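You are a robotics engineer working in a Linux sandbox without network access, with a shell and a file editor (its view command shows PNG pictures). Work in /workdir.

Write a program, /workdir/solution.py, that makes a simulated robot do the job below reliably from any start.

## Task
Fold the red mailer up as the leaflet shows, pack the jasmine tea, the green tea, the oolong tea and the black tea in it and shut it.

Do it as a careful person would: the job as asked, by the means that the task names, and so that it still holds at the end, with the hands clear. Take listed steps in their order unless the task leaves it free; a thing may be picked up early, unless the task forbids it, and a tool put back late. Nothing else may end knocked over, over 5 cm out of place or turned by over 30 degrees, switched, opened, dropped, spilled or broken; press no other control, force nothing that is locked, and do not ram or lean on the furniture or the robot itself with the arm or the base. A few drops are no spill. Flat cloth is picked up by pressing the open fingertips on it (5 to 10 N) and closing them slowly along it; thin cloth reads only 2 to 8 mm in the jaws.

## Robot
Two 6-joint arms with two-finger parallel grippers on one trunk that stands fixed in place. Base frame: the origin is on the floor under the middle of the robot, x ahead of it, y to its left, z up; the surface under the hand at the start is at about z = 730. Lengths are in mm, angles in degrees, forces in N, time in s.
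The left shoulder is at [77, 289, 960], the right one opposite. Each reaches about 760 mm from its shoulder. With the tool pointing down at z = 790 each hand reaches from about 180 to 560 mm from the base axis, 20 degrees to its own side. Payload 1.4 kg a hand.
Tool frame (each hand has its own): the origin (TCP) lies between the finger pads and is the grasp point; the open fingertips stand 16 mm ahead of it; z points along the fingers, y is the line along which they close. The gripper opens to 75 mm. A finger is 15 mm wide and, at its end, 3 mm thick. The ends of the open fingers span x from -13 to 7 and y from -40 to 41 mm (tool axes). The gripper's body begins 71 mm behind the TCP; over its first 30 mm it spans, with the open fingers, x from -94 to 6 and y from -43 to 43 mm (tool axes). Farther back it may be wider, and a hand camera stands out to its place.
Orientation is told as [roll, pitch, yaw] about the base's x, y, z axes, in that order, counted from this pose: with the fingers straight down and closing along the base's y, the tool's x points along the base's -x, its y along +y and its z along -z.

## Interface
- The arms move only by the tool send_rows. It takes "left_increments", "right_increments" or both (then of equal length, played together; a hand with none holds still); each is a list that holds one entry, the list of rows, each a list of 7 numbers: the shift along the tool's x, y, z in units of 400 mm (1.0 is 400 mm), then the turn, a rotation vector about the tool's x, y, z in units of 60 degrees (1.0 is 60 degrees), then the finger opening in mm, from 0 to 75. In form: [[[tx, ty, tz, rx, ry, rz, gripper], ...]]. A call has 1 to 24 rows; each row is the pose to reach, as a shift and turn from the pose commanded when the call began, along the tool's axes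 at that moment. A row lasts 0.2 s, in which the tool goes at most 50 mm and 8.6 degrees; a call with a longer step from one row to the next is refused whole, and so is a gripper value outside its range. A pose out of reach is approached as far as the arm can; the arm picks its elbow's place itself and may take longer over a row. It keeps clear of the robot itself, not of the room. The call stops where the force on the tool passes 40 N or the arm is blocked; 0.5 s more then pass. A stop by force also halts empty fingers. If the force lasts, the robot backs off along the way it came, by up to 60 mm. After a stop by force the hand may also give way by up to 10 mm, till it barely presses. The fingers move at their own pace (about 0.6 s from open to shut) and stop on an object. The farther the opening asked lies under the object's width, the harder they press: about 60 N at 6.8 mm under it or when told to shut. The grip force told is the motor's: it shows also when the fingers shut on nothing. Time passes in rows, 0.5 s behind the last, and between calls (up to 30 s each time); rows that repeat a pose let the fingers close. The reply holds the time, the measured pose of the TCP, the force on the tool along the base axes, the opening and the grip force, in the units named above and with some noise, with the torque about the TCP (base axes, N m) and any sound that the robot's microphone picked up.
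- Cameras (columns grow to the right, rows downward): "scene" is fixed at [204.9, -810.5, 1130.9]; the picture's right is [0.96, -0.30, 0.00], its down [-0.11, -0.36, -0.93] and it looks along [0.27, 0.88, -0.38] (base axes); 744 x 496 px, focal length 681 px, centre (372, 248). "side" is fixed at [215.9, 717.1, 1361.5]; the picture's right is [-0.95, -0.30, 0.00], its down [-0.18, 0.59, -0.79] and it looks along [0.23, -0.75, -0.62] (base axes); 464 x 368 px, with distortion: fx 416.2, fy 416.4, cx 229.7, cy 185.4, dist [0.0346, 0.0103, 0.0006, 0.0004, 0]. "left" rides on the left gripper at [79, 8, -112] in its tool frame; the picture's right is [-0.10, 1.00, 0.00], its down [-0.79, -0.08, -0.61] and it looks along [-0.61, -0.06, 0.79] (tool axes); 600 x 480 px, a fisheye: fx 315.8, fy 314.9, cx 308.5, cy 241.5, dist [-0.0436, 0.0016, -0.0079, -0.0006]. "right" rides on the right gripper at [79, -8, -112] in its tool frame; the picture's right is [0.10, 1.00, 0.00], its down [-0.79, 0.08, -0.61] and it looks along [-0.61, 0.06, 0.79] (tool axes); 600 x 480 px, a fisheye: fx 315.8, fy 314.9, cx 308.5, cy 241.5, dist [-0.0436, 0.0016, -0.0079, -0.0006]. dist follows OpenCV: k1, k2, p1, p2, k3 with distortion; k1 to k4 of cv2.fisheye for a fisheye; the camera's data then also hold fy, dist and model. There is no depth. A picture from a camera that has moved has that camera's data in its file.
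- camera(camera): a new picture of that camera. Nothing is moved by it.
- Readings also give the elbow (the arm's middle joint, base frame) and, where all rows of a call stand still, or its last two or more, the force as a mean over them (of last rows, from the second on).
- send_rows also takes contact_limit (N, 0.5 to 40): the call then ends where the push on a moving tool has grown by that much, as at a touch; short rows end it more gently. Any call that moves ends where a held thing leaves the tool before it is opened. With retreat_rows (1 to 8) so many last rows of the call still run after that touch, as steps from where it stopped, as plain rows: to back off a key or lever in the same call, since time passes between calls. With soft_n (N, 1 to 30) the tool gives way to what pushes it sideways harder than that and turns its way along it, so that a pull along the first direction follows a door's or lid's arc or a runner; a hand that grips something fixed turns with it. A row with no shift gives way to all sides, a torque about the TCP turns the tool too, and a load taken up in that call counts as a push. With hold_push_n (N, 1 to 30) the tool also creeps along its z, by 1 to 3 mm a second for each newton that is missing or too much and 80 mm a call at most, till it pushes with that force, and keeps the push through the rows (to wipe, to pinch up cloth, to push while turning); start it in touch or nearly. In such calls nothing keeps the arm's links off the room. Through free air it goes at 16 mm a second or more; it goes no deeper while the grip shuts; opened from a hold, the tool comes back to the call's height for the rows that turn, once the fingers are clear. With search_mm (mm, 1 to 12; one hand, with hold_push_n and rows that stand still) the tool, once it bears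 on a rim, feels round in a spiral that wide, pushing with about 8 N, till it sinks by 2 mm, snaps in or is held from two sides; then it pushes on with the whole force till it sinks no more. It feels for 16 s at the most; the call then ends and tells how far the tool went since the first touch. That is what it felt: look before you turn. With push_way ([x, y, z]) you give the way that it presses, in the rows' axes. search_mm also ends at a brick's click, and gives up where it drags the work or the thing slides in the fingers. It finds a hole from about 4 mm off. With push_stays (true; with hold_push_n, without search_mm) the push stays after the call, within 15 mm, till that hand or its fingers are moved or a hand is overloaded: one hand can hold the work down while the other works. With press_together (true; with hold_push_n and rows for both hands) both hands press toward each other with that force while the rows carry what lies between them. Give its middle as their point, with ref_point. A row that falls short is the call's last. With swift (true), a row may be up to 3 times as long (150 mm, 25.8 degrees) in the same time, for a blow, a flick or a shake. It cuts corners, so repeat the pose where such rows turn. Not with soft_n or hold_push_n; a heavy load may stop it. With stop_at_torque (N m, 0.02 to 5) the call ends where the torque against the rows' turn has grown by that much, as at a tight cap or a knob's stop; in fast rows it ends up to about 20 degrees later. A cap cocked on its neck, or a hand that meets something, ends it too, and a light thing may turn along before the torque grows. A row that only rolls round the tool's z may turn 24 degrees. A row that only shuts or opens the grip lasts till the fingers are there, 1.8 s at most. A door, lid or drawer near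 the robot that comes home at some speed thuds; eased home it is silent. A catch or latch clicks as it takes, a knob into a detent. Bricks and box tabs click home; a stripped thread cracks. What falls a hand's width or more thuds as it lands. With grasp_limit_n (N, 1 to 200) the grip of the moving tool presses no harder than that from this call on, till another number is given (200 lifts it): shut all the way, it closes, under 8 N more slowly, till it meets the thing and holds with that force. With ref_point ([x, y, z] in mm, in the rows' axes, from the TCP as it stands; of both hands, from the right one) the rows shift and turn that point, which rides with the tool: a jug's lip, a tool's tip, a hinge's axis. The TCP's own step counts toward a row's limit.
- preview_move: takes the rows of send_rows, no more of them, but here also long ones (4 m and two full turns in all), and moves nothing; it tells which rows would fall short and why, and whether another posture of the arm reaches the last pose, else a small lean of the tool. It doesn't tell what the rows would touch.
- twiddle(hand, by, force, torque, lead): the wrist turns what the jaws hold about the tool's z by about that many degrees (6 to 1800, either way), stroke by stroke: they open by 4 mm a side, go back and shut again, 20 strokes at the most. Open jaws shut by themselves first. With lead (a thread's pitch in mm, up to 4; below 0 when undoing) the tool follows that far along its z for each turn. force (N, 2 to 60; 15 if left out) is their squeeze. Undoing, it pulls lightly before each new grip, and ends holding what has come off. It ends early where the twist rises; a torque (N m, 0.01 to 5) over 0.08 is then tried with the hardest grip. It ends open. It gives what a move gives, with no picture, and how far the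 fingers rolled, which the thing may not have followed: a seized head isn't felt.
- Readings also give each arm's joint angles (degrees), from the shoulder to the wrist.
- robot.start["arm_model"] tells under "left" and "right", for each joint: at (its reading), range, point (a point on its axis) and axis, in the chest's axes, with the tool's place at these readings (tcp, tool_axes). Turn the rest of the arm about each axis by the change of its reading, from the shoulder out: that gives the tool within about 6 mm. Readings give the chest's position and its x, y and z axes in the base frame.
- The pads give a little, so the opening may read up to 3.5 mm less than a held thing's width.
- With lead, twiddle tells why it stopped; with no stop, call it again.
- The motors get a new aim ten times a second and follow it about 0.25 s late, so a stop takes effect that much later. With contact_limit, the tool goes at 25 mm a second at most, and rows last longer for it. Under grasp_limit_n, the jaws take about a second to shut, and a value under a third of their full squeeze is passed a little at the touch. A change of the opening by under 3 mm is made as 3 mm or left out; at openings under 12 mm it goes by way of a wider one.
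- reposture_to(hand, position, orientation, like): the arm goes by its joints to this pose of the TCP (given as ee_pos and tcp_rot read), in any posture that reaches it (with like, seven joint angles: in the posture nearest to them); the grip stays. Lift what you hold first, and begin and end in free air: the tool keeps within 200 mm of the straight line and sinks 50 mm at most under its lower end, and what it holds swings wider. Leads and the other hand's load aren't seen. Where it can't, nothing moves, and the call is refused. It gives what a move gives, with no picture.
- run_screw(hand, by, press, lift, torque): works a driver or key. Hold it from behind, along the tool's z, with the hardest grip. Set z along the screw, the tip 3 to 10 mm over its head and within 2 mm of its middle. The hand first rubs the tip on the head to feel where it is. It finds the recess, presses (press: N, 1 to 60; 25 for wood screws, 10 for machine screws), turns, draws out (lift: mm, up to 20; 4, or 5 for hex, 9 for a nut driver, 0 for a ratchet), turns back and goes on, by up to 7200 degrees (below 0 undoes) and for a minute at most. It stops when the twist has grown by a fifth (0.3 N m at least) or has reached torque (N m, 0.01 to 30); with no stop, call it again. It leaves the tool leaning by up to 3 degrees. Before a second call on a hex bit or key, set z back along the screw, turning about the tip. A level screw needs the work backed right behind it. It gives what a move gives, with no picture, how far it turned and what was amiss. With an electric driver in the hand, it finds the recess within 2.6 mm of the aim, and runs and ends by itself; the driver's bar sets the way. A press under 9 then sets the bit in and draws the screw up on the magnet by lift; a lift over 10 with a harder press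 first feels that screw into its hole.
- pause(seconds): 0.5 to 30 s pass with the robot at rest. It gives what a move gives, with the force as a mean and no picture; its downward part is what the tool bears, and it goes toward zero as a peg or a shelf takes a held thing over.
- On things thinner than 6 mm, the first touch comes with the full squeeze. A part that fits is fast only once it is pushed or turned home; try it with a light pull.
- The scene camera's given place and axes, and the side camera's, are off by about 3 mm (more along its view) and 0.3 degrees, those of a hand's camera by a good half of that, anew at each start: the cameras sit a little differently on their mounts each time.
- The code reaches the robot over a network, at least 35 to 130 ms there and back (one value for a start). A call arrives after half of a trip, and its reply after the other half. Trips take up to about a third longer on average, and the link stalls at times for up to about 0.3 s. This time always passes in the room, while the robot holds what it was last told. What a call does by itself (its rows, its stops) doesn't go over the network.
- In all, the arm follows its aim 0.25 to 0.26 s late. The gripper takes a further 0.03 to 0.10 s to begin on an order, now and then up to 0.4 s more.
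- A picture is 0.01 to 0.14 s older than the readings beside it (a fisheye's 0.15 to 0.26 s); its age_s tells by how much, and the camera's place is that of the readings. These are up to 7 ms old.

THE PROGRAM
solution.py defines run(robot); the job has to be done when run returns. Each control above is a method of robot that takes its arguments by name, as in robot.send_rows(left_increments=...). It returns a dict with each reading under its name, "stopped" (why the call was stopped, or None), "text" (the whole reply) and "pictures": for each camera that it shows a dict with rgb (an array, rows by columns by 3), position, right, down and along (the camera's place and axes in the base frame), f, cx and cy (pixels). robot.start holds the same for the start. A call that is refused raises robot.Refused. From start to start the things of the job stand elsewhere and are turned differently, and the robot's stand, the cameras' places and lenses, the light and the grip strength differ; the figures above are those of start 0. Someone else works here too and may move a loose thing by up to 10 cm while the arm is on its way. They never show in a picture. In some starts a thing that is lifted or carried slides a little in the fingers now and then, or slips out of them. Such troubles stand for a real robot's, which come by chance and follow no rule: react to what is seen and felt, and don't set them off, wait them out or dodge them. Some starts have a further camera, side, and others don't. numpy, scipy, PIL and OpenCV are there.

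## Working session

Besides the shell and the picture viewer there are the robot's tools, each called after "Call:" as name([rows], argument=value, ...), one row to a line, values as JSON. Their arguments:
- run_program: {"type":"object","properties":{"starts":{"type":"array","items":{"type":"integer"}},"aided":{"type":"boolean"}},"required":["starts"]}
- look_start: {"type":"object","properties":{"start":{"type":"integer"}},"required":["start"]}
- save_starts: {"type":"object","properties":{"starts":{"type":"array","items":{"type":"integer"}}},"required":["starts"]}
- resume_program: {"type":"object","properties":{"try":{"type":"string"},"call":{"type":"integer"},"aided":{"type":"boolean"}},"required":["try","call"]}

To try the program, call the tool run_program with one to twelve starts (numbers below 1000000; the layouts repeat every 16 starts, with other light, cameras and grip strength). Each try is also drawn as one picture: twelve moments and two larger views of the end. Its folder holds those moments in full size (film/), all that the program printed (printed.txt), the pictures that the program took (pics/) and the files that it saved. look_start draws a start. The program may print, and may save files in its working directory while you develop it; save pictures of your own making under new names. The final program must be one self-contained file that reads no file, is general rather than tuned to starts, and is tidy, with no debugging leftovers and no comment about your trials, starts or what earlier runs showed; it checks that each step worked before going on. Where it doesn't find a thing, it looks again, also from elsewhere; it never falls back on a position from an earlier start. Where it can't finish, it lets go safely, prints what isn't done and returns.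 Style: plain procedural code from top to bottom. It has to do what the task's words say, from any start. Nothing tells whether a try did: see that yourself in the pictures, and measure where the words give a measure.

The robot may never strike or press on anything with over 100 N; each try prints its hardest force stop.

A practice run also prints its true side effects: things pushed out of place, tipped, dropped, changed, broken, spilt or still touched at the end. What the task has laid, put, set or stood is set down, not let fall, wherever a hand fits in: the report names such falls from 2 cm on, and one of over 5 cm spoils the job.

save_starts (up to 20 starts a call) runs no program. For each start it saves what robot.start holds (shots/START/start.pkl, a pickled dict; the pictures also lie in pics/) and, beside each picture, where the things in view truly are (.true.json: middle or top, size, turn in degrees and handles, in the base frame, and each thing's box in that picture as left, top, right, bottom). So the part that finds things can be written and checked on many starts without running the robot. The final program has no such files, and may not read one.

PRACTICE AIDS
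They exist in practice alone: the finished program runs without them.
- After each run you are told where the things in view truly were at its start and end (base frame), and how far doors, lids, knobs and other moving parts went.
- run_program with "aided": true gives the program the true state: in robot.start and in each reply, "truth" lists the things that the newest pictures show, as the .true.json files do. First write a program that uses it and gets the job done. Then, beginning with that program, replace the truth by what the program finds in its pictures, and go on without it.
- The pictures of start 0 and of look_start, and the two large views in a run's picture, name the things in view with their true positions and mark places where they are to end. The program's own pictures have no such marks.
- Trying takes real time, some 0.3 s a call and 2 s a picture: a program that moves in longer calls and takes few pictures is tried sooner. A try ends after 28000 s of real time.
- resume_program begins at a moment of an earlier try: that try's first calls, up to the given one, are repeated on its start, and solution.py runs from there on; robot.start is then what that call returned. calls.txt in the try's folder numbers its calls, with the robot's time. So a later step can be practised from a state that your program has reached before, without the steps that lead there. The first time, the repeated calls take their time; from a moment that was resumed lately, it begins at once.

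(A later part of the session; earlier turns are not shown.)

```bash
cd /workdir && sed -n 1,330p src/f_steps.py
```

```text
# ---------------------------------------------------------------- finding things

def find_and_calibrate():
    s.box, _ = find_blank([snap(c, s.robot.start['pictures'][c]) for c in s.fixed])
    for h in HANDS:
        park(h)
    views = [snap(c) for c in s.fixed]
    s.box = fit_mailer(views, find_blank(views)[0], {}, (10, 10, 4), {}, (3, .3), (12, 8, 6, 6)).box
    for c in s.fixed:
        sight(c)
    middle = apply(s.box, [50, 0, 0])
    shift = np.clip((middle - [440, 0, 0]) * [.6, .6, 0], [-35, -70, 0], [25, 70, 0])
    for h in HANDS:
        for x, y, z, yaw, pitch, lean in ((430, 150, 860, -10, 15, 40), (440, 60, 830, 10, 20, 0), (400, -20, 820, 45, 40, 5),
                                          (330, 60, 830, 95, 5, 0), (430, 70, 810, 90, 42, -5), (450, 140, 810, 30, 0, 25)):
            poses = [at(shift * k + [x, SIDE[h] * y, z], attitude(h, yaw, pitch, lean), frame=np.eye(4)) for k in (1, .5, 0)]
            travel(h, max(poses, key=lambda M: min(ease(h, [M]), 10)), 60, hold=3)
            if sight(h) and len(s.sightings) % 2 == 0:
                calibrate()
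        park(h)
    worst = calibrate()
    trace(f'calibrated {len(s.sightings)} {worst:.1f} {s.box[:3, 3]} {heading(s.box):.1f}')


def find_teas(names):
    for h in HANDS:
        travel(h, rigid([335, SIDE[h] * 300, 920], turn(Y, -3) @ DOWN), 75, hold=3)
    views = [snap(c) for c in (*s.fixed, *HANDS)]
    for name in names:
        s.teas[name], quality = find_tea(name, views, (450, 0, s.table), (280, 520))
        trace(f'{name} {s.teas[name][:2, 3]} {heading(s.teas[name]):.0f} {quality:.2f}')
    for h in HANDS:
        park(h)


# ---------------------------------------------------------------- the teas

def tea_grasp(yaw, pitch, lean=0):
    """The tool across a tea's width, in the tea's frame."""
    return at([0, 0, 5], turn(Z, yaw) @ turn(Y, -pitch) @ turn(X, lean), frame=np.eye(4))


def crowding(name, place):
    """How unwelcome a place is for a tea because of the other teas."""
    return sum(max(0, 100 - norm((place - M)[:2, 3])) / 3 for n, M in s.teas.items() if n != name)


def plan_tea(name, goals, pitches):
    """The hand, grasp and goal that serve best to move a tea; goals are (place, how unwelcome)."""
    place, best = s.teas[name], (-99,)
    for h, yaw, pitch, lean in product(HANDS, (90, -90), pitches, (0, 10, -10, 20, -20)):
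        unhandy = abs(pitch - pitches[0]) / 15 + abs(lean) / 3 + 2 * (SIDE[h] * place[1, 3] < 0)
        if 14 - unhandy > best[0]:
            G, level = tea_grasp(yaw, pitch, lean), tea_grasp(yaw, pitch)
            pick = min(ease(h, [place @ G, backed(place @ G, 35, 25)], 72, name), 14)
            for goal, unwelcome in goals:
                if pick - unhandy - unwelcome > best[0]:
                    goal = goal @ rigid(0, turn(Z, -yaw))
                    score = min(pick, ease(h, [goal @ level, backed(goal @ level, 30)], 56, name)) - unhandy - unwelcome
                    best = max(best, (score, h, G, level, goal), key=lambda b: b[0])
    trace(f'plan {name} {best[0]:.0f} {best[1:2]}')
    return best


def move_tea(name, goals, pitches=(15, 0, 30, 42), height=35):
    """Pick a tea up and set it down on the best of the goals, whose x axes give the way of its long side."""
    for _ in range(4):
        score, *choice = plan_tea(name, goals, pitches)
        if score < -6:
            raise Trouble(f'the {name} is out of reach')
        h, G, level, goal = choice
        park(OTHER[h])
        travel(h, backed(s.teas[name] @ G, 35, 25), 72, hold=3)
        place, quality = find_tea(name, [snap(h)], s.teas[name][:3, 3], (130, 130))
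        place = place @ rigid(0, turn(Z, 180 * (abs(wrap(heading(place) - heading(s.teas[name]))) > 90)))
        moved, s.teas[name] = apart(place, s.teas[name]), place
        trace(f'close {name} {place[:2, 3]} {heading(place):.0f} {quality:.2f} {moved[0]:.0f}')
        if moved[0] < 20 and moved[1] < 15:
            break
    a = s.arm[h]
    go(h, backed(place @ G, 30, 5), place @ G, step=10, hold=2)
    if not 38 < grip(h, 10) < 52:
        raise Trouble(f'the {h} hand has missed the {name}')
    trace('tea', h)
    del s.teas[name]
    a.holds = name, level
    go(h, backed(a.aim, up=40), step=15)
    M = goal @ level
    travel(h, backed(M, height / 3, height), hold=3)
    trace('above', h)
    go(h, backed(M, 3, height / 3), backed(M, up=8), step=10, hold=1)
    go(h, backed(M, up=-1), step=3, hold=2)
    trace('down', h)
    a.holds, s.teas[name] = None, goal
    go(h, a.aim, gap=[54], hold=0)
    go(h, backed(a.aim, 6, height / 2), backed(a.aim, height / 3, height), step=15, hold=1)


def station(y, heading, x=405):
    return on_table(x, y, heading)


def work_room():
    """A map, 4 mm to the pixel, of how far each spot of the table is from where the mailer and the hands will go."""
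    mask = np.ones((240, 360), np.uint8)
    blank = [panel[3] for panel in PANELS.values()]
    left, right, wing, walls = ([(u0, v0), (u1, v0), (u1, v1), (u0, v1)] for u0, u1, v0, v1 in (
        (-30, 40, 200, 248), (-30, 40, -248, -200), (150, 225, 130, 215), (-115, 115, -190, 190)))
    first, second = station(40, 6, s.work_x), station(45, 18, s.work_x)
    uses = [(dragged(first, t), blank + [left if s.first == L else right]) for t in np.linspace(0, 1, 15)] + [(first, [left, right]), (second, blank + [wing])]
    for box, shapes in uses + [(station(*p), [walls]) for p in ((35, 10), (-10, 20), (35, -13), (-25, 14))]:
        for shape in shapes:
            points = apply(box, np.c_[shape, np.zeros(len(shape))])
            cv2.fillPoly(mask, [np.int32((points[:, 1::-1] + [720, 0]) * 4)], 0, shift=4)
    return cv2.distanceTransform(mask, cv2.DIST_L2, 5) * 4


def tea_outline(place):
    return apply(place, [(x, y, 0) for x in (-23, 0, 23) for y in (-35, 0, 35)])


def make_room():
    """Move the teas that lie where the folding needs room a little aside."""
    blank = apply(s.box, RIM_POINT)
    s.far = max(640, blank[:, 0].max() + 10)
    s.work_x = np.clip(s.far - 285, 355, 372)
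    teas, s.teas = s.teas, {}
    s.first = max(HANDS, key=lambda side: min(plan_lift(side)[0], plan_drag(side, station(40, 6, s.work_x))[0] / 4) + 3 * SIDE[side])
    s.teas = teas
    known = np.vstack([blank] + [tea_outline(place) for place in s.teas.values()])
    low, high = known.min(0), known.max(0)
    free = work_room()

    def clearance(place):
        i = np.clip((tea_outline(place)[:, :2] + [0, 720]) / 4 + .5, 0, [239, 359]).astype(int)
        return free[i[:, 0], i[:, 1]].min()

    for name in sorted(s.teas, key=lambda n: clearance(s.teas[n])):
        place = s.teas[name]
        if clearance(place) < 8:
            goals = []
            for x in np.arange(max(low[0] + 40, 270), high[0] - 30, 15):
                for y in np.arange(low[1] + 14, 480, 15):
                    goal = on_table(x, y, np.degrees(np.arctan2(y - 300, x - 60)) * (y > 0))
                    goals.append((goal, norm((goal - place)[:2, 3]) / 100 + max(0, 20 - clearance(goal @ rigid(0, turn(Z, 90)))) / 2 + crowding(name, goal)))
            goals = sorted(goals, key=lambda g: g[1])[:40:4]
            move_tea(name, [(goal, unwelcome - goals[0][1]) for goal, unwelcome in goals])


# ---------------------------------------------------------------- the folding

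def hold(h, place):
    """The hand takes its own side of the mailer, the other lets go, and the mailer is slid to place and pressed down."""
    other = OTHER[h]

    def slide(k, goal):
        if max(np.divide(apart(s.box, goal), (12, 4))) > 1:
            if not s.arm[OTHER[k]].holds:
                park(OTHER[k])
            swing([k], {}, goal, down=2)

    if not s.arm[h].holds:
        if h in s.latched:
            name, G = 'floor', at([0, SIDE[h] * 89, 35], turn(Y, -35), frame=np.eye(4))
        else:
            name, G = h + ' inner', grasp(h + ' inner', -10, 30, 25)
        if s.arm[other].holds and s.arm[other].holds[0].endswith('inner'):
            grips = {h: (name, G), other: s.arm[other].holds}
            slide(other, max((between(s.box, place, t) for t in (0, .25, .5, .75, 1)), key=lambda box: min(
                10, *(ease(k, [backed(box @ carried(n, s.angles) @ K, 40, 15)]) for k, (n, K) in grips.items()))))
            anchor(other)
        travel(h, backed(s.box @ carried(name, s.angles) @ G, 40, 15), 30, hold=3)
        survey([h], {} if h in s.latched else {name: 6})
        take(h, name, G, force=20 if h in s.latched else 40)
    if s.arm[other].holds:
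        let_go(other)
    slide(h, place)
    anchor(h)


def plan_lift(side):
    """The hand and attitude that serve best to give the flat inner wall of a side its first bend."""
    g, options = SIDE[side], []
    for h in HANDS:
        for yaw in (0, 180):
            for pitch in (25, 17, 33, 10, 41):
                rot = turn(Z, yaw) @ turn(Y, -pitch)
                poses = [lever_pose((0, g * 151), -g * Y, rot, *k) for k in ((-10, 72, 55), (0, 72), (23, 56), (46, 44))]
                options.append((min(ease(h, poses, 72), 14) - abs(pitch - 25) / 8 - 2 * (h != side), h, rot))
    return max(options, key=lambda o: o[0])


def dragged(goal, t):
    """The mailer's place part way to goal; a wide turn is made mostly before it comes near the robot."""
    shifted = between(s.box, goal, t ** 2 if apart(s.box, goal)[1] > 75 else t)
    return rigid(shifted[:3, 3], between(s.box, goal, t)[:3, :3])


def plan_drag(side, goal):
    """The hand and grasp that bring the mailer farthest toward goal by a side's inner wall, and how far that is."""
    g, name = SIDE[side], side + ' inner'
    grasps = [(h, grasp(name, 0, 27, slant * toe, toe), abs(slant - 22) / 8 + 3 * (h != side))
              for h in HANDS for toe in (1, -1) for slant in (25, 12, 38, 0)]

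    def holding(h, G, t, angle, gap=5):
        M = dragged(goal, t) @ carried(name, {name: angle}) @ G
        return ease(h, [M] if gap == 5 else [backed(rigid(dragged(goal, t)[:3, 1] * g * 36 * (angle < 50)) @ M, 40 * (angle > 50), 20)], gap)

    options = []
    for h, G, unhandy in grasps:
        least, way = holding(h, G, 0, 48 if bend(name) < 45 else 68, 36), 0
        for t in np.linspace(0, 1, 11):
            here = min(least, holding(h, G, t, 80))
            if here < 6:
                break
            least, way = here, t
        curl = 0 if side in s.curled else np.clip(max(holding(h, G, t, 135) for t in (0, way)), 0, 14)
        options.append((way * 30 + min(least, 14) + curl - unhandy, h, G, way))
    score, h, G, way = max(options, key=lambda o: o[0])
    if way < 1:
        way = max((min(10, holding(h, G, t, 58, 30), max(min(holding(k, K, t, 68, 36), holding(k, K, min(t + .3, 1), 80))
                                                         for k, K, _ in grasps)), t) for t in np.arange(0, way + .01, .1))[1]
    curl = max((min(holding(h, G, t, 135), 14), t) for t in (0, way))
    return score, h, G, way, None if curl[0] < 5 or side in s.curled else curl[1]


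def free_hand(h):
    if s.arm[h].holds:
        let_go(h)
    if not s.arm[OTHER[h]].holds:
        park(OTHER[h])


def curl_side(side):
    """Bend the inner wall of a side up, bring the mailer to the middle by it and crease it well."""
    g, name = SIDE[side], side + ' inner'
    goal = station(40, 6, s.work_x)
    if bend(name) < 20:
        score, h, rot = plan_lift(side)
        trace(f'lift {side} {h} {score:.0f}')
        free_hand(h)
        wrench(h, (0, g * 151), -g * Y, 62, rot, (46, 46))
        s.angles[name] = 30
        survey([h], {name: 15, side + ' top': 2})
    for _ in range(4):
        score, h, G, way, curl = plan_drag(side, goal)
        trace(f'take {side} {h} {score:.0f} {way:.1f} {curl}')
        free_hand(h)
        if bend(name) < 45:
            take(h, name, G, {name: 48}, (0, g * 36, 0), 36)
        else:
            take(h, name, G, {name: bend(name) + 10}, gap=40)
        if s.arm[OTHER[h]].holds:
            let_go(OTHER[h])
            park(OTHER[h])
        swing([h], {name: 80}, hold=0)
        for t, place in [(t, dragged(goal, t)) for t in np.linspace(0, way, int(apart(s.box, goal)[1] / 30) + 2)]:
            if t:
                swing([h], {}, place)
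            if curl is not None and t >= curl:
                swing([h], {side + ' top': 55})
                swing([h], {side + ' top': 0}, hold=0)
                s.curled.add(side)
                curl = None
        swing([h], {name: 58})
        if way < 1 or h != side:
            let_go(h)
            s.angles[name] = 58 if side in s.curled else 38
        survey(HANDS, {name: 10}, (8, 8, 4))
        if way == 1 and side in s.curled:
            return
    raise Trouble('the mailer could not be brought to the middle')


def raise_back():
    """Crease the left wing, and by it crank the back wall far over."""
    wing = 'left wing'
    hold(R, station(45, 18, s.work_x))
    rots = [turn(Y, -pitch) for pitch in (32, 38, 44)]
    rot = max(rots, key=lambda r: min(ease(L, [lever_pose((180, 75), -Y, r, *k) for k in ((0, 72), (42, 44))], 72), 10))
    travel(L, lever_pose((180, 75), -Y, rot, -10, 72, 55), 72, hold=3)
    survey([L])
    wrench(L, (180, 75), -Y, 57, rot, (42, 42))
    s.angles[wing] = 27
    survey([L], {wing: 10})
    take(L, wing, grasp(wing, 182, 25, -15), {wing: 48}, (0, 36, 0), 36)
    swing([L], {'back': 30, wing: 30})
    swing([L], {'back': 70, wing: 8})
    swing(HANDS, {}, station(-12, 20, 402))
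    anchor(R)
    regrip(L, grasp(wing, 187, 22, -58), 50)
    swing([L], {'back': 110, wing: 3})
    swing([L], {'back': 142, wing: 0})
    swing([L], {'back': 76, wing: -4})
    let_go(L, back=60)
    s.angles.update({'back': 66, wing: 10})
    survey([L], {'back': 10, 'lid': 4, wing: 8})


def raise_front():
    """Crease the front wall, push it over, and press it down hard enough for it to stand upright."""
    hold(R, station(35, 10, 402))
    rot = attitude(L, 90, 25)
    travel(L, lever_pose((-50, 50), X, rot, -10, 72, 55), 72, hold=3)
    survey([L], {'back': 3})
    wrench(L, (-50, 50), X, 64, rot, (24, 34, 34))
    s.angles['front'] = 22
    survey([L], {'front': 15})
    rot, point = attitude(L, 90, 20, -25), (2, -18, 16)
    travel(L, at([-130, 40, 25], rot, point), 36)
    go(L, at([-120, 40, 9], rot, point), step=10)
    overfold(L, 'front', 40, 45, [(11, rot), (90, rot), (155, attitude(L, 90, 20, -10)), (100, rot)], point)
    go(L, backed(s.arm[L].aim, 40, 30), force=np.zeros(3), hold=2)
    s.angles['front'] = 73
    survey([L], {'front': 10})
    A, B = aimed(L, 0, 30, -90), aimed(L, 0, 10, -90)
    poses, forces = arc('front', 30, 50, [(62, A), (100, A), (143, B)])
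    travel(L, backed(poses[0], 15, 15), 0)
    go(L, poses[0], step=10)
    push(L, poses, forces)
    go(L, arc('front', 30, 50, [(140, B), (158, B)])[0][-1], force=s.box[:3, :3] @ [.3, 0, -.95] * 26, step=4, lever=TIP, hold=11)
    trace('forced', L)
    go(L, poses[-1], force=forces[-1], lever=TIP, step=5, hold=0)
    push(L, poses[:1:-1], np.zeros((len(poses) - 2, 3)))
    go(L, backed(s.arm[L].aim, 30, 20), hold=2)
    s.angles.update({'front': 88, 'left front ear': -25, 'right front ear': -25})
    survey([L], {'front': 6, 'left front ear': 10, 'right front ear': 10, 'back': 3})
```

```bash
cd /workdir && sed -n '331,$p' src/f_steps.py; cat dev.py; cat exp.py
```

```text
def fold_front_ear(h):
    name = h + ' front ear'
    sweep(h, name, -85, 35, [(-46, -10, 15, -85), (20, -45, 45, -105), (90, -100, 40, -95), (168, -110, 40, -95), (110, -100, 40, -95)])
    s.angles['front'] -= 12
    survey([h], {name: 10, 'front': 8})


def fold_back_ear(h, table):
    name = h + ' back ear'
    sweep(h, name, 87, 36, table)
    s.angles['back'] -= 12 * (bend(name) > 70)
    survey([h], {name: 10, 'back': 8})


def right_front(h):
    """Push the front wall upright again."""
    rot = aimed(h, 0, 30, -90)
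    keys = [(min(62, bend('front') - 8), rot), (96, rot), (78, rot)]
    first = arc('front', SIDE[h] * 40, 45, keys)[0][0]
    travel(h, backed(first, 15, 15), 0)
    go(h, first, step=10)
    overfold(h, 'front', SIDE[h] * 40, 45, keys)
    s.angles['front'] = 89
    go(h, backed(s.arm[h].aim, 30, 40), force=np.zeros(3), hold=2)


def astride(h, v, z, tilt, u=34, point=TIP):
    return at([u, SIDE[h] * v, z], turn(X, -SIDE[h] * tilt) @ turn(Y, -54), point)


def raise_side(h):
    """Carry the outer wall of a side upright once, so that it stays raised."""
    if not s.arm[h].holds:
        take(h, h + ' inner', grasp(h + ' inner', -10, 30, 25))
    for outer, inner in ((30, 45), (60, 28), (94, 12), (50, 45)):
        swing([h], {h + ' outer': outer, h + ' inner': inner}, hold=0)
    let_go(h, back=25, up=28)
    s.angles.update({h + ' outer': 38, h + ' inner': 52})


def roll_side(h):
    """Scoop the side up between the open jaws, roll its inner wall in over the ears and rock it home."""
    travel(h, astride(h, 186, 54, 50, 34), 48, hold=3)
    survey([h], {h + ' outer': 8, h + ' inner': 8, 'front': 4, 'back': 4})
    for v, z, tilt, gap in ((160, 59, 50, 48), (130, 68, 50, 48), (103, 68, 48, 50), (74, 62, 45, 52), (73, 50, 31, 46),
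                            (74, 42, 17, 39), (76.5, 36, 6, 32), (84.5, 31, 0, 15)):
        go(h, astride(h, v, z, tilt), gap=gap, step=10, hold=0)
        trace(str((v, z)), h)
        if tilt == 45 and not s.latched:
            swing([OTHER[h]], {'back': 89}, down=6)


def latch(h):
    """Press the ridge of a side down with the gripper's throat till both tabs click into the floor.
    Rolled outward, the inner fingertip holds the tabs over their slots; rolling back lets the ridge sink."""
    heard, force = s.heard, 28

    def pose(roll, z=62):
        return astride(h, 86, z, -roll, -42, THROAT)

    go(h, pose(8, 68), step=4, lever=THROAT)
    for _ in range(9):
        go(h, pose(14), force=-Z * 5, hold=2)
        follow(h, [pose(14)] * 3, forces=-Z * force, hold=2)
        force += 3 * (s.reply[h + '_wrist_force'][2] < 31)
        follow(h, [pose(roll) for roll in range(13, 6, -1)])
        trace(str(force), h, THROAT)
        if s.heard >= heard + 2:
            s.latched.add(h)
            break
    go(h, pose(5, 64), force=np.zeros(3))
    go(h, astride(h, 89, 72, 0, -42, THROAT), gap=[30], hold=0)
    go(h, backed(s.arm[h].aim, up=45), hold=2)
    s.angles.update({h + ' outer': 90, h + ' top': 85, h + ' inner': 95, h + ' front ear': 90, h + ' back ear': 90})
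    survey([h], {'front': 4, 'back': 4})
    if h not in s.latched:
        raise Trouble(f'the {h} wall has not clicked home')


def fold_ears():
    hold(R, station(-10, 20, 400))
    survey([L], {'back': 3})
    fold_front_ear(L)
    fold_back_ear(L, [(-18, -150, 45, 90), (30, -90, 45, 30), (90, -45, 40, 35), (168, -10, 50, 20), (110, -45, 42, 30)])
    hold(L, station(30, -15))
    survey([R], {'back': 3})
    fold_back_ear(R, [(-20, -100, 30, 70), (30, -75, 40, 40), (90, -60, 40, 20), (112, -55, 40, 17), (70, -62, 40, 25)])
    fold_front_ear(R)
    right_front(R)


def left_wall():
    hold(L, station(38, -12, 408))
    survey([R], {'right back ear': 5, 'back': 5, 'front': 4})
    take(R, 'right back ear', grasp('right back ear', 90, 34, -36))
    swing([R], {'back': 77}, down=6)
    raise_side(L)
    roll_side(L)
    latch(L)


def right_wall():
    hold(L, station(-25, 14))
    survey([R], {'right back ear': 5, 'back': 4})
    sweep(R, 'right back ear', 97, 36, [(0, -50, 46, -95), (168, -50, 46, -95), (110, -50, 46, -95)])
    survey([R], {'right back ear': 8, 'back': 4})
    raise_side(R)
    roll_side(R)
    let_go(L)
    park(L)
    latch(R)


def pack():
    hold(R, station(0, 0))
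    let_go(R)
    survey(HANDS, {'back': 2, 'lid': 3})
    stacks = {1: 0, -1: 0}
    while len(s.packed) < 4:
        g = min(stacks, key=stacks.get)
        name = max((n for n in s.teas if n not in s.packed), key=lambda n: g * s.teas[n][1, 3])
        slot = [(s.box @ rigid([1, g * 31, 2 + 20 * stacks[g]]), 0)]
        if plan_tea(name, slot, [36])[0] < 6:
            spots = [on_table(x, np.sign(s.teas[name][1, 3]) * y, 0) for x in (380, 440, 500) for y in (200, 260)]
            move_tea(name, [(spot, crowding(name, spot)) for spot in spots])
        move_tea(name, slot, [36], 66 - 16 * stacks[g])
        stacks[g] += 1
        s.packed.add(name)


def fold_wing(h):
    name = h + ' wing'
    sweep(h, name, 161, 38, [(-25, -50, 50, 50), (90, -45, 60, 45), (177, -22, 71, 42), (115, -40, 62, 45)])
    survey([h], {name: 8, 'lid': 4})


def fold_flaps():
    """One hand holds the lid through its right wing while the other folds the left wing and the tuck flap; then they swap."""
    hold(R, station(0, -8))
    let_go(R)
    G = grasp('right wing', 165, -12, -15)
    travel(R, backed(s.box @ carried('lid', s.angles) @ G, 75, 15), 40, hold=3)
    survey([R], {'lid': 3, 'right wing': 6, 'left wing': 6})
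    take(R, 'right wing', G, {'right wing': 0}, (0, -75, 20), 40, 50)
    anchor(R, 4)
    fold_wing(L)


def fold_tuck():
    sweep(L, 'tuck', -40, 43, [(-30, 0, 35, 0), (90, 0, 35, 0), (155, 0, 55, 0), (105, 0, 55, 0)])
    survey([L], {'tuck': 10, 'lid': 3})


def fold_last():
    take(L, 'front', inv(carried('front', s.angles)) @ at([-55, 45, 40], pointing(-90, 40, -90), frame=np.eye(4)), {}, (-8, 18, 32), 24)
    anchor(L, 8)
    let_go(R, 40, 75)
    fold_wing(R)
    let_go(L, 24, 40)


def corner(h, lid, tuck, tilt, slack=0, radius=35):
    """The tool pose and opening that put the near fingertip on the tuck flap and the far finger behind the lid."""
    front = apply(carried('tuck', {'back': 90, 'lid': lid, 'tuck': tuck}), [224 + radius, 0, 0])
    inner, lean = 180 - tuck - lid + tilt, max(0, lid - tilt)
    gap = radius * (sin(inner) + cos(inner) * sin(lean) / cos(lean)) + 2 + slack
    return at(front, pointing(0, tilt, -SIDE[h] * 90), (2, -SIDE[h] * gap / 2, 16)), gap


def on_lid(h, lid, tilt, gap, back=33):
    """The tool pose that puts the far fingertip on the lid."""
    B = apply(carried('lid', {'back': 90, 'lid': lid}), [224 - back, 0, 0])
    return at(B, pointing(0, tilt, -SIDE[h] * 90), (2, SIDE[h] * gap / 2, 16))


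def shut(h):
    """Pinch the tuck flap toward the lid, carry both down till the flap is behind the front wall, and press the lid home."""
    park(OTHER[h])
    rot, point = pointing(0, 18, -SIDE[h] * 90), (2, -SIDE[h] * 27, 16)
    poses, forces = arc('tuck', 0, 36, [(bend('tuck') - 15, rot), (136, rot)], point)
    travel(h, backed(poses[0], 20), 54, hold=3)
    go(h, poses[0], step=10, grasp_limit_n=20)
    shift = lead(h, poses, [-Z * 1.7 * norm(force) for force in forces], point)
    trace('rammed', h, point)
    poses, gaps = zip(*[corner(h, 0, 136, 18, slack) for slack in (15, 10, 5, 0)])
    follow(h, [rigid(shift) @ M for M in poses], gaps, [s.arm[h].force], hold=3)
    trace('pinched', h)
    for part in ((4, 8, 12, 16), (20, 25, 30, 35), (40, 45, 50, 55), (60, 65, 70)):
        poses, gaps = zip(*[corner(h, lid, 136, np.interp(lid, [10, 70], [18, 48])) for lid in part])
        follow(h, poses, gaps, -Z * 2, hold=1)
        trace(f'carried {apply(inv(s.box) @ poses[-1], TIP)}', h)
    follow(h, [on_lid(h, 71 + k, 44 - 5.5 * k, gap) for k, gap in enumerate(np.linspace(28, 48, 9))], 48, hold=0)
    trace('opened', h)
    follow(h, [on_lid(h, lid, 0, 48) for lid in (82, 86, 90)], forces=-Z * 8, lever=(2, SIDE[h] * 24, 16), hold=4)
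    trace('pressed', h, (2, SIDE[h] * 24, 16))
    go(h, backed(s.arm[h].aim, up=60), force=[np.zeros(3)], step=10, hold=3)
    trace('free', h)
"development helpers: checkpoints, truth, dry runs"
import pickle,sys,os,time,traceback
import core
from core import *
np.set_printoptions(precision=1,suppress=True,linewidth=200)
s.n=0; s.truth={}; s.dry=False; s.verbose=False
SHORT={'front wall':'front','back wall':'back','tuck flap':'tuck'}
def short(n):
    n=n[len('red mailer '):]
    return SHORT.get(n,n.replace(' wall top',' top').replace(' wall','').replace('lid wing','wing'))
def take_truth(r):
    for t in r.get('truth') or []: s.truth[t['name']]=t; t['call']=s.n
_call=core.call
def call(name,**kw):
    if s.dry: return None
    s.n+=1
    try: r=_call(name,**kw)
    except Trouble: raise
    take_truth(r)
    if name!='camera':
        for l in r['text'].split('\n'):
            if not (l.startswith(('left_','right_','clock','chest')) or 'allow a turn' in l): print('  !',s.n,l)
    return r
core.call=call
def save(name):
    if s.dry: return
    pickle.dump({k:v for k,v in s.__dict__.items() if k not in('robot','reply','dry','verbose')},open(name+'.pkl','wb')); print('CHECKPOINT',name,'call',s.n)
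def load(robot,f):
    s.__dict__.update(pickle.load(open(f,'rb'))); s.robot=robot; s.reply=robot.start
def true_angles(): return {short(n):t['now'] for n,t in s.truth.items() if 'now' in t}
def true_box():
    m=s.truth['red mailer']; return on_table(*m['centre'][:2],m['yaw']+90)
def true_teas(): return {n:rigid([*t['centre'][:2],t['centre'][2]-10],turn(Z,t['yaw'])) for n,t in s.truth.items() if n.endswith(' tea')}
def state(tag=''):
    if s.dry: return print(tag)
    m=s.truth.get('red mailer')
    if m: print(tag,'T',*np.int32(m['centre'][:2]),int(wrap(m['yaw']+90)),m.get('tilt') or '',' '.join('%s%s%d'%(''.join(w[0] for w in short(n).split()) if ' ' in short(n) else short(n),'=' if t['call']==s.n else '~',round(t['now'])) for n,t in s.truth.items() if abs(t.get('now',0))>1 and (t['call']==s.n or s.__dict__.get('stale')) and not any(k in n for k in s.__dict__.get('mute',()))))
def look(tag,*cams):
    for c in cams or ('scene',): call('camera',camera=c)
    state(tag)
def show(tag,h,point=TIP):
    if s.dry: return
    a=s.arm[h]; M=inv(s.box)@tool(h); A=inv(s.box)@a.aim; t=np.r_[point,1]
    print(tag,h[0],'tip',M[:3]@t,'err',(M-A)[:3]@t,np.degrees(rotvec(M[:3,:3]@A[:3,:3].T)).round(),'F',s.reply[h+'_wrist_force'],'g',s.reply[h+'_finger_gap'],end=' '); state()
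def guarded(main):
    def run(robot):
        try: main(robot)
        except Trouble as e: print('ERR',e,[(f.name,f.lineno) for f in traceback.extract_tb(sys.exc_info()[2])][1:]); look('end',L,R,'scene')
    return run
def make_dry():
    s.dry=True
    def send(plans,**kw):
        for h,rows in plans.items():
            a=s.arm[h]; worst={}; m=99; other=balls_now(OTHER[h]); F=folded(s.angles); j3=999
            for r in rows:
                m=min(m,spare(a,r.told)); j3=min(j3,np.degrees(r.q[2]))
                b=arm_balls(a.true,r.q,r.gap)
                for k,v in room(b[b[:,3]>4],other,F).items(): worst[k]=min(worst.get(k,999),v)
            a.q=a.motors=r.q; a.gap=r.gap
            st=[f for f in traceback.extract_stack() if f.name not in('send','follow','go','travel','play')][-2:]
            bad={k:round(v) for k,v in worst.items() if v<{'table':2,'mailer':-4}.get(k,12)}
            if m<8 or j3<48 or bad or s.verbose: print('   ',*[f'{f.name}:{f.lineno}' for f in st],h,'marg %.0f'%m,np.degrees(r.q).round(),bad)
    core.send=send
    def rest(h,lift=0):
        a=s.arm[h]; a.command=forward(a.read,a.motors)[0]; a.aim,a.aim_q,a.force,a.way,a.lost=tool(h),a.q,np.zeros(3),np.zeros(6),False
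    core.rest=rest; globals()['rest']=rest
    s.dry_gap=True

def trace(tag,h=None,point=TIP):
    if s.dry: return
    if h: print(tag,h[0],tip(h,point),'g',s.reply[h+'_finger_gap'],s.reply[h+'_gripper_force'],'F',s.reply[h+'_wrist_force'],end=' ')
    state('' if h else tag)
core.trace=trace
_fit=core.fit_mailer
def fit_mailer(views,box,angles,place_sd,angle_sd,*a):
    fit=_fit(views,box,angles,place_sd,angle_sd,*a)
    if len(s.sightings)>6 and place_sd[0]>1 and 'red mailer' in s.truth:
        T=true_angles(); fresh={short(n) for n,t in s.truth.items() if 'now' in t and t['call']>s.n-len(views)}
        if s.__dict__.get('keep',1): pickle.dump(dict(views=[(v.name,v.picture,v.camera,v.balls) for v in views],box=box,angles=dict(angles),sd=angle_sd,T=T,fresh=fresh,tbox=true_box(),table=s.table),open('sv%03d.pkl'%s.n,'wb'))
        D=inv(true_box())@fit.box
        print('  sv',s.n,'off',D[:2,3].round(),'%.1f'%heading(D),'moved %.0f %.0f'%apart(box,fit.box),'q %.2f n %d'%(fit.quality,fit.count),' '.join('%s %.0f/%.0f%s'%(''.join(w[0] for w in n.split()) if ' ' in n else n,fit.angles.get(n,0),T.get(n,np.nan),'' if n in fresh else '?') for n in angle_sd))
    return fit
core.fit_mailer=fit_mailer
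def steps(robot,names,start=None):
    if start: load(robot,start)
    else: begin(robot)
    for i,n in enumerate(names):
        print('##',n,'call',s.n,'t',s.reply.get('clock')); exec(n,core.__dict__); save('c%d'%s.n)
from dev import *
core.look=look; core.show=show; core.state=state
def slow_push(h, poses, forces, point=TIP, hold=0, n=2):
    for i in range(0,len(poses),n):
        _push(h,poses[i:i+n],forces[i:i+n],point,hold if i+n>=len(poses) else 0)
        a=s.arm[h]; o=OTHER[h]
        print('aim',apply(inv(s.box)@a.aim,point).round(),'err',(tip(h,point)-apply(inv(s.box)@a.aim,point)).round(),'ff',(a.force@s.box[:3,:3]).round(1),'holder',(tip(o)-apply(inv(s.box)@s.arm[o].aim,TIP)).round(),end=' '); state()
_push=core.push
def slow(on=True): core.push=slow_push if on else _push
core.slow=slow
core.true_angles=true_angles; core.true_box=true_box
```

```bash
cd /workdir && ls runs | tail -8; ls runs/102_start0 | head -60 | tr '\n' ' '; echo; grep -v '^$' runs/102_start0/printed.txt | cut -c1-230 | tail -75
```

```text
098_start6
099_start6
100_start6
101_start6
102_start0
102_start10
102_start3
102_start9
c116.pkl c153.pkl c202.pkl c261.pkl c34.pkl c359.pkl c42.pkl c80.pkl calls.txt film film.png pics printed.txt solution.py sv102.pkl sv116.pkl sv135.pkl sv153.pkl sv159.pkl sv181.pkl sv202.pkl sv209.pkl sv238.pkl sv251.pkl sv261.pkl sv267.pkl sv283.pkl sv302.pkl sv307.pkl sv321.pkl sv335.pkl sv352.pkl sv365.pkl sv381.pkl sv424.pkl 
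## raise_back() call 153 t 238.6
swung r [  -0.5 -169.8   22.1] g 1.7 37.4 F [-4.7, 1.2, 2.4]  T 375 46 18  ri=59 front=1 li=57
  sv 159 off [ 1. -2.] -0.5 moved 5 1 q 0.98 n 367 
top l [184.2  71.9   0.5] g 18.2 0.1 F [-0.5, 2.4, 20.3]  T 374 46 18  ri=59 lw=3
top l [183.3  83.2   1.2] g 45.4 13.7 F [-2.9, 4.9, 20.8]  T 374 46 18  ri=59 lw=51
  sv 181 off [ 1. -3.] -0.2 moved 1 0 q 0.99 n 376 lw 22/22
took l [179.5  98.3  21.1] g 1.7 36.2 F [-8.0, -1.4, 3.4]  T 373 46 18 1 ri=58 lw=47
swung l [150.9 106.6  68.7] g 1.7 36.5 F [6.5, 2.0, -2.2]  T 364 45 20 4 ri=59 rfe=1 ro=2 lw=27 back=13 lid=14
swung l [ 93.1 107.6 114.4] g 1.7 36.5 F [5.3, 2.5, -3.5]  T 364 45 20 1 ri=59 rfe=1 li=57 lw=8 lid=12
swung l [ 97.5 108.8 117.2] g 1.7 36.2 F [-4.8, 1.5, 2.4]  T 397 -8 22 1 ri=58 rfe=1 li=57 lw=8 lid=10
swung l [ 15.2 109.7 125.9] g 1.4 60.3 F [4.6, 0.3, 0.2]  T 400 -12 21 6 ri=61 rfe=1 rt=1 ro=2 li=57 rbe=-2 lw=6 rw=1
swung l [-40.  110.2  88.6] g 1.4 59.8 F [1.3, 1.0, 4.5]  T 397 -14 22 7 ri=59 ro=7 lo=-2 li=57 rbe=-9 lw=6 rw=1
swung l [ 89.2 109.4 123.5] g 1.4 60.0 F [-8.9, 0.6, -0.4]  T 404 -12 20 4 ri=61 rfe=1 ro=2 li=57 lbe=-1 lw=-4 lid=2 rw=1
  sv 202 off [ 0. -1.] 0.0 moved 3 0 q 0.94 n 502 back 66/13? lid 3/1 lw 10/9
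CHECKPOINT c202 call 202
## raise_front() call 202 t 311.7
swung r [  -2.4 -172.4   22.9] g 1.7 37.1 F [3.9, -1.8, 0.1]  T 401 34 10  ri=58 rfe=1 lw=9 back=67 lid=1 rw=1
  sv 209 off [ 0. -1.] -0.0 moved 2 0 q 0.96 n 387 back 65/67?
top l [-48.   47.5   0.3] g 61.9 5.0 F [-4.4, 0.3, 23.2]  T 401 34 10  ri=59 rfe=1 front=30 li=57
top l [-52.9  45.5   0.9] g 54.3 9.2 F [-4.7, -0.5, 20.7]  T 402 34 10  ri=59 rfe=1 front=46 li=57
top l [-52.6  47.3   1.4] g 51.8 21.4 F [-3.1, 0.3, 22.2]  T 402 34 10  ri=59 rfe=1 front=55 li=57
  sv 238 off [ 1. -1.] -0.3 moved 2 0 q 0.95 n 370 front 24/24
over l [-16.8  40.9  26.2] g 35.0 0.6 F [-9.7, 5.4, 12.7]  T 406 35 8  ri=59 rfe=-9 lfe=-9 front=144 lbe=-1 back=66
  sv 251 off [ 3. -2.] -0.6 moved 6 1 q 0.95 n 461 front 74/77
forced l [-6.8 28.1 13.8] g 0.0 15.2 F [-8.8, -2.7, 26.6]  T 405 35 9  ri=59 rfe=-71 lfe=-71 front=165 lbe=-1 back=66
  sv 261 off [ 0. -1.] -0.5 moved 3 0 q 0.97 n 502 front 91/91 lfe -37/-36 rfe -25/-36 back 64/66
CHECKPOINT c261 call 261
## fold_ears() call 261 t 391.5
swung r [  -1.5 -169.1   21.6] g 1.7 37.5 F [-5.6, 1.6, 3.0]  T 405 -5 19  ri=58 rfe=-36 front=91 lw=10 back=66 rw=1
  sv 267 off [-2. -1.] -0.5 moved 4 1 q 0.94 n 610 back 64/66
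over l [-44.3  50.9  30.7] g 0.0 14.7 F [5.7, -2.7, -2.2]  T 416 -15 17 1 ri=61 rfe=-36 ro=-2 lfe=172 front=78 lt=1 li=57
  sv 283 off [-1. -1.] -0.3 moved 15 2 q 0.92 n 479 lfe 89/93 front 77/78?
over l [54.7 65.5 25.5] g 0.0 15.0 F [-11.2, 9.7, 7.7]  T 426 -22 16  ri=62 lfe=93 lw=21 back=135 rw=1
  sv 302 off [-1. -2.] -0.2 moved 7 2 q 0.49 n 268 lbe 93/6 back 54/135?
  sv 307 off [-1. -2.] -0.4 moved 1 0 q 0.52 n 324 li 58/57
took l [-11.7 172.   26.5] g 1.7 35.6 F [-1.7, 0.7, -0.1]  T 415 -21 19  ri=62 rfe=-35 lfe=93 li=58 lbe=7
swung l [ -9.7 169.6  26.5] g 1.7 35.8 F [-4.0, -2.8, 3.4]  T 407 27 -14  lfe=93 front=83 li=57 lbe=7 lw=14 back=71 lid=1 rw=1
  sv 321 off [1. 1.] -0.3 moved 4 1 q 0.80 n 524 back 69/71
over r [ 35.3 -78.1  42.2] g 0.0 45.7 F [-5.3, -4.3, 1.7]  T 406 28 -14 5 ri=61 ro=-1 lfe=93 lo=4 li=58 rbe=115 back=71 rw=1
  sv 335 off [ 1. -0.] -0.9 moved 1 1 q 0.78 n 367 rbe 59/61 back 66/71?
over r [-55.4 -57.1  30.1] g 0.0 46.2 F [-4.4, -2.8, 2.1]  T 406 28 -14  rfe=168 lfe=92 front=71 li=57 rbe=61 lbe=8
  sv 352 off [ 0. -2.] -0.1 moved 2 1 q 0.83 n 521 rfe 93/91 front 73/71?
over r [-55.3 -40.4  46.4] g 0.0 45.9 F [-6.3, -4.6, 0.4]  T 407 27 -14 1 rfe=91 lfe=92 front=92 li=58 rbe=61 lbe=8 back=68
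CHECKPOINT c359 call 359
## left_wall() call 359 t 525.7
swung l [-11.7 168.9  26.6] g 1.7 35.9 F [5.3, 0.0, -1.5]  T 405 35 -12  lfe=92 front=92 li=58 lbe=8 lw=14 back=68 rw=1
  sv 365 off [2. 0.] 0.0 moved 3 0 q 0.91 n 647 rbe 58/61? back 66/68 front 91/92
took r [  43.5 -107.1   43.3] g 1.7 35.6 F [0.6, -1.3, 0.8]  T 405 35 -12  ri=61 rfe=91 lfe=92 lo=-1 li=58 rbe=58 rw=1
swung r [  34.9 -107.9   39. ] g 1.7 36.3 F [4.7, 1.3, 2.0]  T 405 35 -12 1 ri=61 rfe=91 lfe=92 lo=-2 li=59 rbe=58 rw=1
swung l [-20.9 158.8  53.2] g 1.7 35.8 F [5.6, -0.1, -4.4]  T 401 35 -10 4 ri=61 rfe=91 ro=3 lfe=92 lo=3 lt=4 li=65 rbe=62 rw=1
swung l [-30.9 144.5  68.4] g 2.0 36.8 F [0.4, 3.9, -7.6]  T 396 33 -7 8 ri=61 rfe=91 ro=6 lfe=92 lo=3 lt=7 li=76 rbe=65 rw=1
swung l [-33.4 118.6  83.3] g 2.2 37.7 F [-4.3, 12.0, -3.9]  T 397 23 -5 11 ri=61 rfe=91 ro=11 lfe=92 lo=4 lt=11 li=89 rbe=69 rw=1
swung l [-20.4 138.7  68.6] g 1.7 36.0 F [4.8, -1.7, -4.5]  T 402 28 -9 7 ri=61 rfe=91 ro=7 lfe=92 lo=4 lt=7 li=80 rbe=65 rw=1
  sv 381 off [-2.  2.] 0.1 moved 9 3 q 0.62 n 211 lo 32/1 li 49/64 front 90/92? back 79/82?
(160, 59) l [ 31.5 159.7  55.7] g 48.7 0.0 F [2.5, 1.3, -4.2]  T 402 27 -9 1 ri=61 rfe=90 ro=2 lt=1 li=64 rbe=62 lbe=9 rw=1
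(130, 68) l [ 35.1 133.5  66.6] g 49.0 0.3 F [3.6, 2.6, -5.5]  T 403 28 -9 1 ri=61 rfe=90 ro=1 lo=3 lt=5 li=93 rbe=62 lbe=9 rw=1
(103, 68) l [ 37.5 105.1  71.4] g 48.7 0.0 F [1.6, 1.3, -4.8]  T 403 28 -9 1 ri=61 rfe=90 ro=1 lfe=92 lo=3 li=120 rbe=62 lbe=6 lw=14
(74, 62) l [35.3 74.4 63.7] g 51.8 0.0 F [-3.4, 2.1, 3.6]  T 403 27 -9 1 ri=61 rfe=90 lfe=92 li=120 rbe=61 lbe=6 lw=14
swung r [  26.7 -110.5   32.6] g 1.7 33.2 F [0.0, -0.8, 10.2]  T 402 27 -10 1 ri=61 rfe=90 lfe=92 li=115 rbe=57 lbe=2 lw=14 rw=1
(73, 50) l [32.  71.1 49.7] g 45.9 0.0 F [-1.6, 0.1, -4.9]  T 402 27 -10 1 ri=61 rfe=90 lfe=92 rbe=57 lbe=8 lw=14 rw=1
(74, 42) l [33.4 72.  41.1] g 38.9 0.1 F [0.1, 0.3, -4.2]  T 402 27 -10 1 ri=61 rfe=90 lfe=92 rbe=57 lbe=8 lw=14 rw=1
(76.5, 36) l [31.2 78.6 32.6] g 31.9 0.1 F [-2.8, 2.0, 2.4]  T 402 27 -10 1 ri=61 rfe=90 lfe=92 rbe=57 lbe=8 rw=1
(84.5, 31) l [32.3 84.6 30.3] g 15.1 0.1 F [-3.5, 4.1, 3.5]  T 402 27 -10 1 ri=61 rfe=90 lfe=92 rbe=57 lbe=8 rw=1
31 l [-51.7  91.3  53.4] g 15.4 1.7 F [3.1, -0.4, 21.6]  T 402 26 -10  ri=61 rfe=90 lfe=87 li=66 rbe=57 lbe=8
34 l [-51.5  91.9  52.9] g 15.4 2.0 F [1.9, -1.5, 24.3]  T 402 26 -10  ri=61 rfe=90 lfe=87 li=66 rbe=57 lbe=8
37 l [-53.2  92.9  50.1] g 15.4 2.1 F [3.3, -1.6, 24.4]  T 402 26 -10  ri=61 rfe=90 lfe=86 li=66 rbe=57 lbe=8
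40 l [-53.5  92.8  49.6] g 15.4 2.6 F [3.6, -1.2, 27.5]  T 402 26 -10  ri=61 rfe=90 lfe=87 li=66 rbe=57 lbe=8
40 l [-54.3  92.3  49.2] g 15.4 2.5 F [3.8, -0.7, 30.7]  T 402 26 -10  ri=61 rfe=90 lfe=87 li=66 rbe=57 lbe=8
40 l [-54.1  93.4  49.2] g 15.4 2.9 F [3.3, -1.8, 31.4]  T 402 26 -10  ri=61 rfe=90 lfe=86 li=66 rbe=57 lbe=8
40 l [-54.1  93.5  49.4] g 15.4 2.3 F [4.0, -1.9, 30.7]  T 402 26 -10  ri=61 rfe=90 lfe=86 li=66 rbe=57 lbe=8
40 l [-54.1  93.3  49.5] g 15.4 2.8 F [3.6, -1.4, 30.2]  T 402 26 -10  ri=61 rfe=90 lfe=86 li=66 rbe=57 lbe=8
40 l [-54.   93.1  49.3] g 15.4 2.4 F [3.7, -1.6, 30.0]  T 402 26 -10  ri=61 rfe=90 lfe=86 li=66 rbe=57 lbe=8
  sv 424 off [-1. -2.] 0.3 moved 5 1 q 0.63 n 235 front 80/92? back 90/82?
ERR the left wall has not clicked home [('run', 6), ('steps', 88), ('<module>', 1), ('left_wall', 1500), ('latch', 1478)]
end T 402 26 -10  ri=61 rfe=90 lfe=89 rbe=57 lbe=8 lw=14 rw=1
```

```bash
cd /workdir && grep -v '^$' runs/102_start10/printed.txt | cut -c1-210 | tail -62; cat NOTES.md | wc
```

```text
over l [-20.9  42.2  24. ] g 35.2 1.2 F [-10.1, 2.4, 9.8]  T 405 33 8  lfe=-7 front=142 rfe=-7 lbe=-1 ri=58 back=64
  sv 237 off [11.  1.] 0.8 moved 9 1 q 0.82 n 624 front 70/76
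forced l [-8.4 28.1 12.5] g 0.0 35.3 F [-6.8, -1.9, 23.2]  T 403 33 8  lfe=-75 front=165 rfe=-75 lbe=-1 ri=58 back=64
  sv 247 off [6. 1.] 0.4 moved 7 0 q 0.92 n 737 front 91/91 lfe -37/-38 rfe -37/-38 back 63/64
CHECKPOINT c247 call 247
## fold_ears() call 247 t 361.0
swung r [  -1.7 -168.5   21.7] g 1.9 35.2 F [-4.7, 1.7, 3.7]  T 401 -8 18  front=91 rfe=-38 ri=57 back=64 lw=14
  sv 253 off [6. 1.] 0.7 moved 7 1 q 0.92 n 834 back 63/64
over l [-48.7  57.3  28.4] g 0.0 35.3 F [-4.7, 3.4, 1.6]  T 400 -9 18  lfe=165 li=57 front=81 rfe=-38 ri=58
  sv 269 off [7. 3.] 0.6 moved 2 0 q 0.91 n 746 lfe 89/89 front 80/81?
over l [62.3 55.2 31.8] g 0.0 35.6 F [-2.9, 1.8, 1.9]  T 399 -9 18  lfe=89 rfe=-37 lbe=162 ri=58 back=52 lw=14
  sv 288 off [5. 1.] 0.8 moved 3 0 q 0.88 n 615 lbe 88/88 back 50/52?
swung r [  -4.1 -171.6   21.5] g 1.9 35.6 F [3.6, -1.5, -0.9]  T 400 -1 9  li=57 front=82 rfe=-35 ri=58 back=52
  sv 295 off [5. 3.] 0.4 moved 2 1 q 0.91 n 715 li 57/57
took l [-10.7 171.1  26.3] g 1.9 34.2 F [-0.5, -0.7, 0.6]  T 401 -1 9  lfe=89 li=57 rfe=-35 lbe=88 ri=58
swung l [ -9.3 172.6  23.8] g 1.9 34.2 F [-4.1, -2.1, 3.6]  T 405 25 -15  lfe=89 li=57 front=82 lbe=87 ri=58 back=52 lw=14
  sv 309 off [4. 4.] 0.7 moved 5 1 q 0.90 n 650 back 50/52
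over r [ 46.9 -79.7  44.2] g 0.0 42.8 F [-4.1, -3.0, 0.1]  T 404 26 -15 5 lfe=89 li=57 lo=5 ri=58 rbe=110 back=71 rw=2
  sv 323 off [3. 6.] 0.5 moved 2 0 q 0.79 n 542 rbe 62/59 back 55/71?
over r [-53.9 -56.1  30. ] g 0.0 42.8 F [-4.2, -3.5, 2.2]  T 404 25 -15  lfe=89 li=57 front=72 rfe=166 lbe=87 rbe=59
  sv 340 off [4. 5.] 0.5 moved 1 0 q 0.77 n 595 rfe 91/90 front 73/72?
over r [-55.8 -38.   45.5] g 0.0 43.2 F [-0.1, 8.8, -1.4]  T 405 25 -14  lfe=89 li=57 front=92 rfe=90 lbe=87 rbe=59 back=65
CHECKPOINT c347 call 347
## left_wall() call 347 t 500.3
  sv 351 off [4. 6.] 0.8 moved 1 0 q 0.81 n 570 rbe 59/59 back 55/65? front 93/92
took r [  47.9 -107.3   43.4] g 1.9 35.3 F [-0.6, 0.2, 0.1]  T 404 25 -15 2 lfe=89 li=61 lo=-7 rfe=90 ro=2 ri=58 rbe=59
swung r [  31.3 -109.1   35.6] g 1.6 35.6 F [5.7, 3.4, -0.2]  T 403 25 -15 1 lfe=89 li=60 lo=-5 rfe=90 ro=1 ri=58 rbe=58
swung l [-14.1 158.   56.6] g 1.9 34.3 F [5.3, 0.5, -3.5]  T 402 25 -14 2 lfe=89 li=57 lo=15 rfe=90 ro=2 ri=58 rbe=59
swung l [-16.1 136.4  79.6] g 1.9 34.4 F [-0.8, 3.6, -3.9]  T 400 24 -13 3 lfe=89 li=50 lt=1 lo=37 rfe=90 ro=2 ri=58 rbe=60
swung l [-12.3  90.5  93.2] g 1.9 34.2 F [-3.0, 6.7, 0.8]  T 403 24 -15 1 lfe=89 li=31 lt=-1 lo=79 rfe=90 ro=1 ri=58 rbe=58
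swung l [-12.1 133.2  76.1] g 1.9 34.5 F [3.3, -2.0, -0.3]  T 403 23 -14 1 lfe=89 li=54 lo=42 rfe=90 ro=1 ri=58 rbe=58
  sv 367 off [6. 1.] 0.8 moved 7 0 q 0.83 n 385 lo 37/36 li 53/54 front 92/92? back 81/82?
(160, 59) l [ 34.5 160.7  55.8] g 47.7 0.1 F [4.5, 0.8, -3.7]  T 403 23 -15 1 li=60 lo=40 rfe=90 lbe=87 ro=1 ri=58 rbe=58
(130, 68) l [ 35.9 132.   67.4] g 47.7 0.1 F [3.5, 1.3, -4.7]  T 403 23 -15 1 li=78 lt=3 lo=49 rfe=90 lbe=87 ro=1 ri=58 rbe=58 lw=14
(103, 68) l [ 36.4 104.9  68.4] g 50.9 0.1 F [4.1, 0.8, -4.9]  T 404 23 -15 1 li=88 lt=4 lo=60 rfe=90 lbe=87 ri=58 rbe=57 lw=14
(74, 62) l [39.7 79.  64.4] g 50.9 0.1 F [1.8, 2.6, -0.2]  T 405 23 -16 1 li=71 lt=2 lo=90 rfe=90 lbe=90 ri=58 rbe=56 lw=14
swung r [  22.8 -107.9   30.5] g 1.9 35.3 F [0.8, 0.3, 8.0]  T 405 22 -17 2 li=77 lt=3 lo=88 rfe=90 lbe=90 ro=2 ri=58 rbe=56 lw=-2
(73, 50) l [41.2 75.1 57.2] g 44.8 0.3 F [-1.0, 1.6, -3.4]  T 405 21 -17 2 lfe=90 li=97 lt=4 lo=89 rfe=90 lbe=90 ro=2 ri=58 rbe=56
(74, 42) l [40.3 74.6 48.9] g 38.4 0.3 F [-1.0, 1.1, -1.9]  T 405 21 -17 1 lfe=90 li=114 lt=7 lo=90 rfe=90 lbe=90 ro=2 ri=58 rbe=56
(76.5, 36) l [40.3 76.4 43.5] g 31.0 0.8 F [-1.9, 4.0, 4.1]  T 405 21 -17 1 lfe=90 li=127 lt=8 lo=90 rfe=90 lbe=90 ro=1 ri=58 rbe=55
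(84.5, 31) l [40.9 83.  40.1] g 16.3 14.6 F [-5.5, 3.7, 5.9]  T 405 20 -17 1 lfe=90 li=139 lt=18 lo=90 rfe=90 lbe=90 ro=1 ri=58 rbe=55
  ! 380 stopped in row 4 (left hand): the held thing left the tool; the commanded pose is now the measured one
31 l [-46.5  84.5  58.1] g 14.7 0.6 F [5.9, -3.7, 18.0]  T 404 19 -16  lfe=90 li=117 lt=57 lo=90 rfe=90 lbe=90 ri=58 rbe=56
  ! 385 stopped in row 5 (left hand): the held thing left the tool; the commanded pose is now the measured one
34 l [-51.7  84.3  55.1] g 14.7 0.7 F [-0.6, -3.9, 25.6]  T 401 20 -15  lfe=90 li=105 lt=72 lo=90 rfe=90 lbe=90 ri=58 rbe=56
  ! 390 stopped in row 5 (left hand): the held thing left the tool; the commanded pose is now the measured one
37 l [-56.7  86.2  52.6] g 14.7 1.0 F [-2.2, -3.1, 28.8]  T 399 22 -15  lfe=90 li=105 lt=72 lo=90 rfe=90 lbe=90 ri=58 rbe=57
  ! 395 stopped in row 6 (left hand): the held thing left the tool; the commanded pose is now the measured one
37 l [-55.4  86.1  52.1] g 14.7 1.1 F [1.0, -3.3, 29.5]  T 400 22 -15  lfe=90 li=105 lt=72 lo=90 rfe=90 lbe=90 ri=58 rbe=56
  ! 400 stopped in row 6 (left hand): the held thing left the tool; the commanded pose is now the measured one
37 l [-55.5  86.3  52.4] g 14.7 0.8 F [-0.1, -4.2, 29.5]  T 400 22 -15  lfe=90 li=106 lt=72 lo=90 rfe=90 lbe=90 ri=58 rbe=56
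  ! 405 stopped in row 7 (left hand): the held thing left the tool; the commanded pose is now the measured one
37 l [-56.2  87.   52.4] g 14.7 0.3 F [-2.5, -3.6, 32.5]  T 399 23 -15  lfe=90 li=106 lt=72 lo=90 rfe=90 lbe=90 ri=58 rbe=56
  ! 410 stopped in row 7 (left hand): the held thing left the tool; the commanded pose is now the measured one
37 l [-53.   86.8  52.1] g 14.7 1.1 F [-0.9, -4.0, 31.8]  T 401 22 -16  lfe=90 li=106 lt=72 lo=90 rfe=90 lbe=90 ri=58 rbe=55
  ! 415 stopped in row 8 (left hand): the held thing left the tool; the commanded pose is now the measured one
37 l [-55.3  87.   52.4] g 14.7 0.8 F [-0.3, -3.8, 32.4]  T 400 22 -15  lfe=90 li=106 lt=72 lo=90 rfe=90 lbe=90 ri=58 rbe=56
  ! 420 stopped in row 7 (left hand): the held thing left the tool; the commanded pose is now the measured one
37 l [-54.6  86.8  52.2] g 14.7 0.4 F [-1.4, -4.8, 32.5]  T 400 22 -16  lfe=90 li=106 lt=72 lo=90 rfe=90 lbe=90 ri=58 rbe=56
  sv 428 off [5. 2.] -0.2 moved 4 1 q 0.79 n 351 front 90/92? back 89/82?
ERR the left wall has not clicked home [('run', 6), ('steps', 88), ('<module>', 1), ('left_wall', 1500), ('latch', 1478)]
end T 400 23 -15  lfe=90 li=75 lt=59 lo=88 rfe=90 ri=58 rbe=56 lw=8
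     72    1924   11674
```

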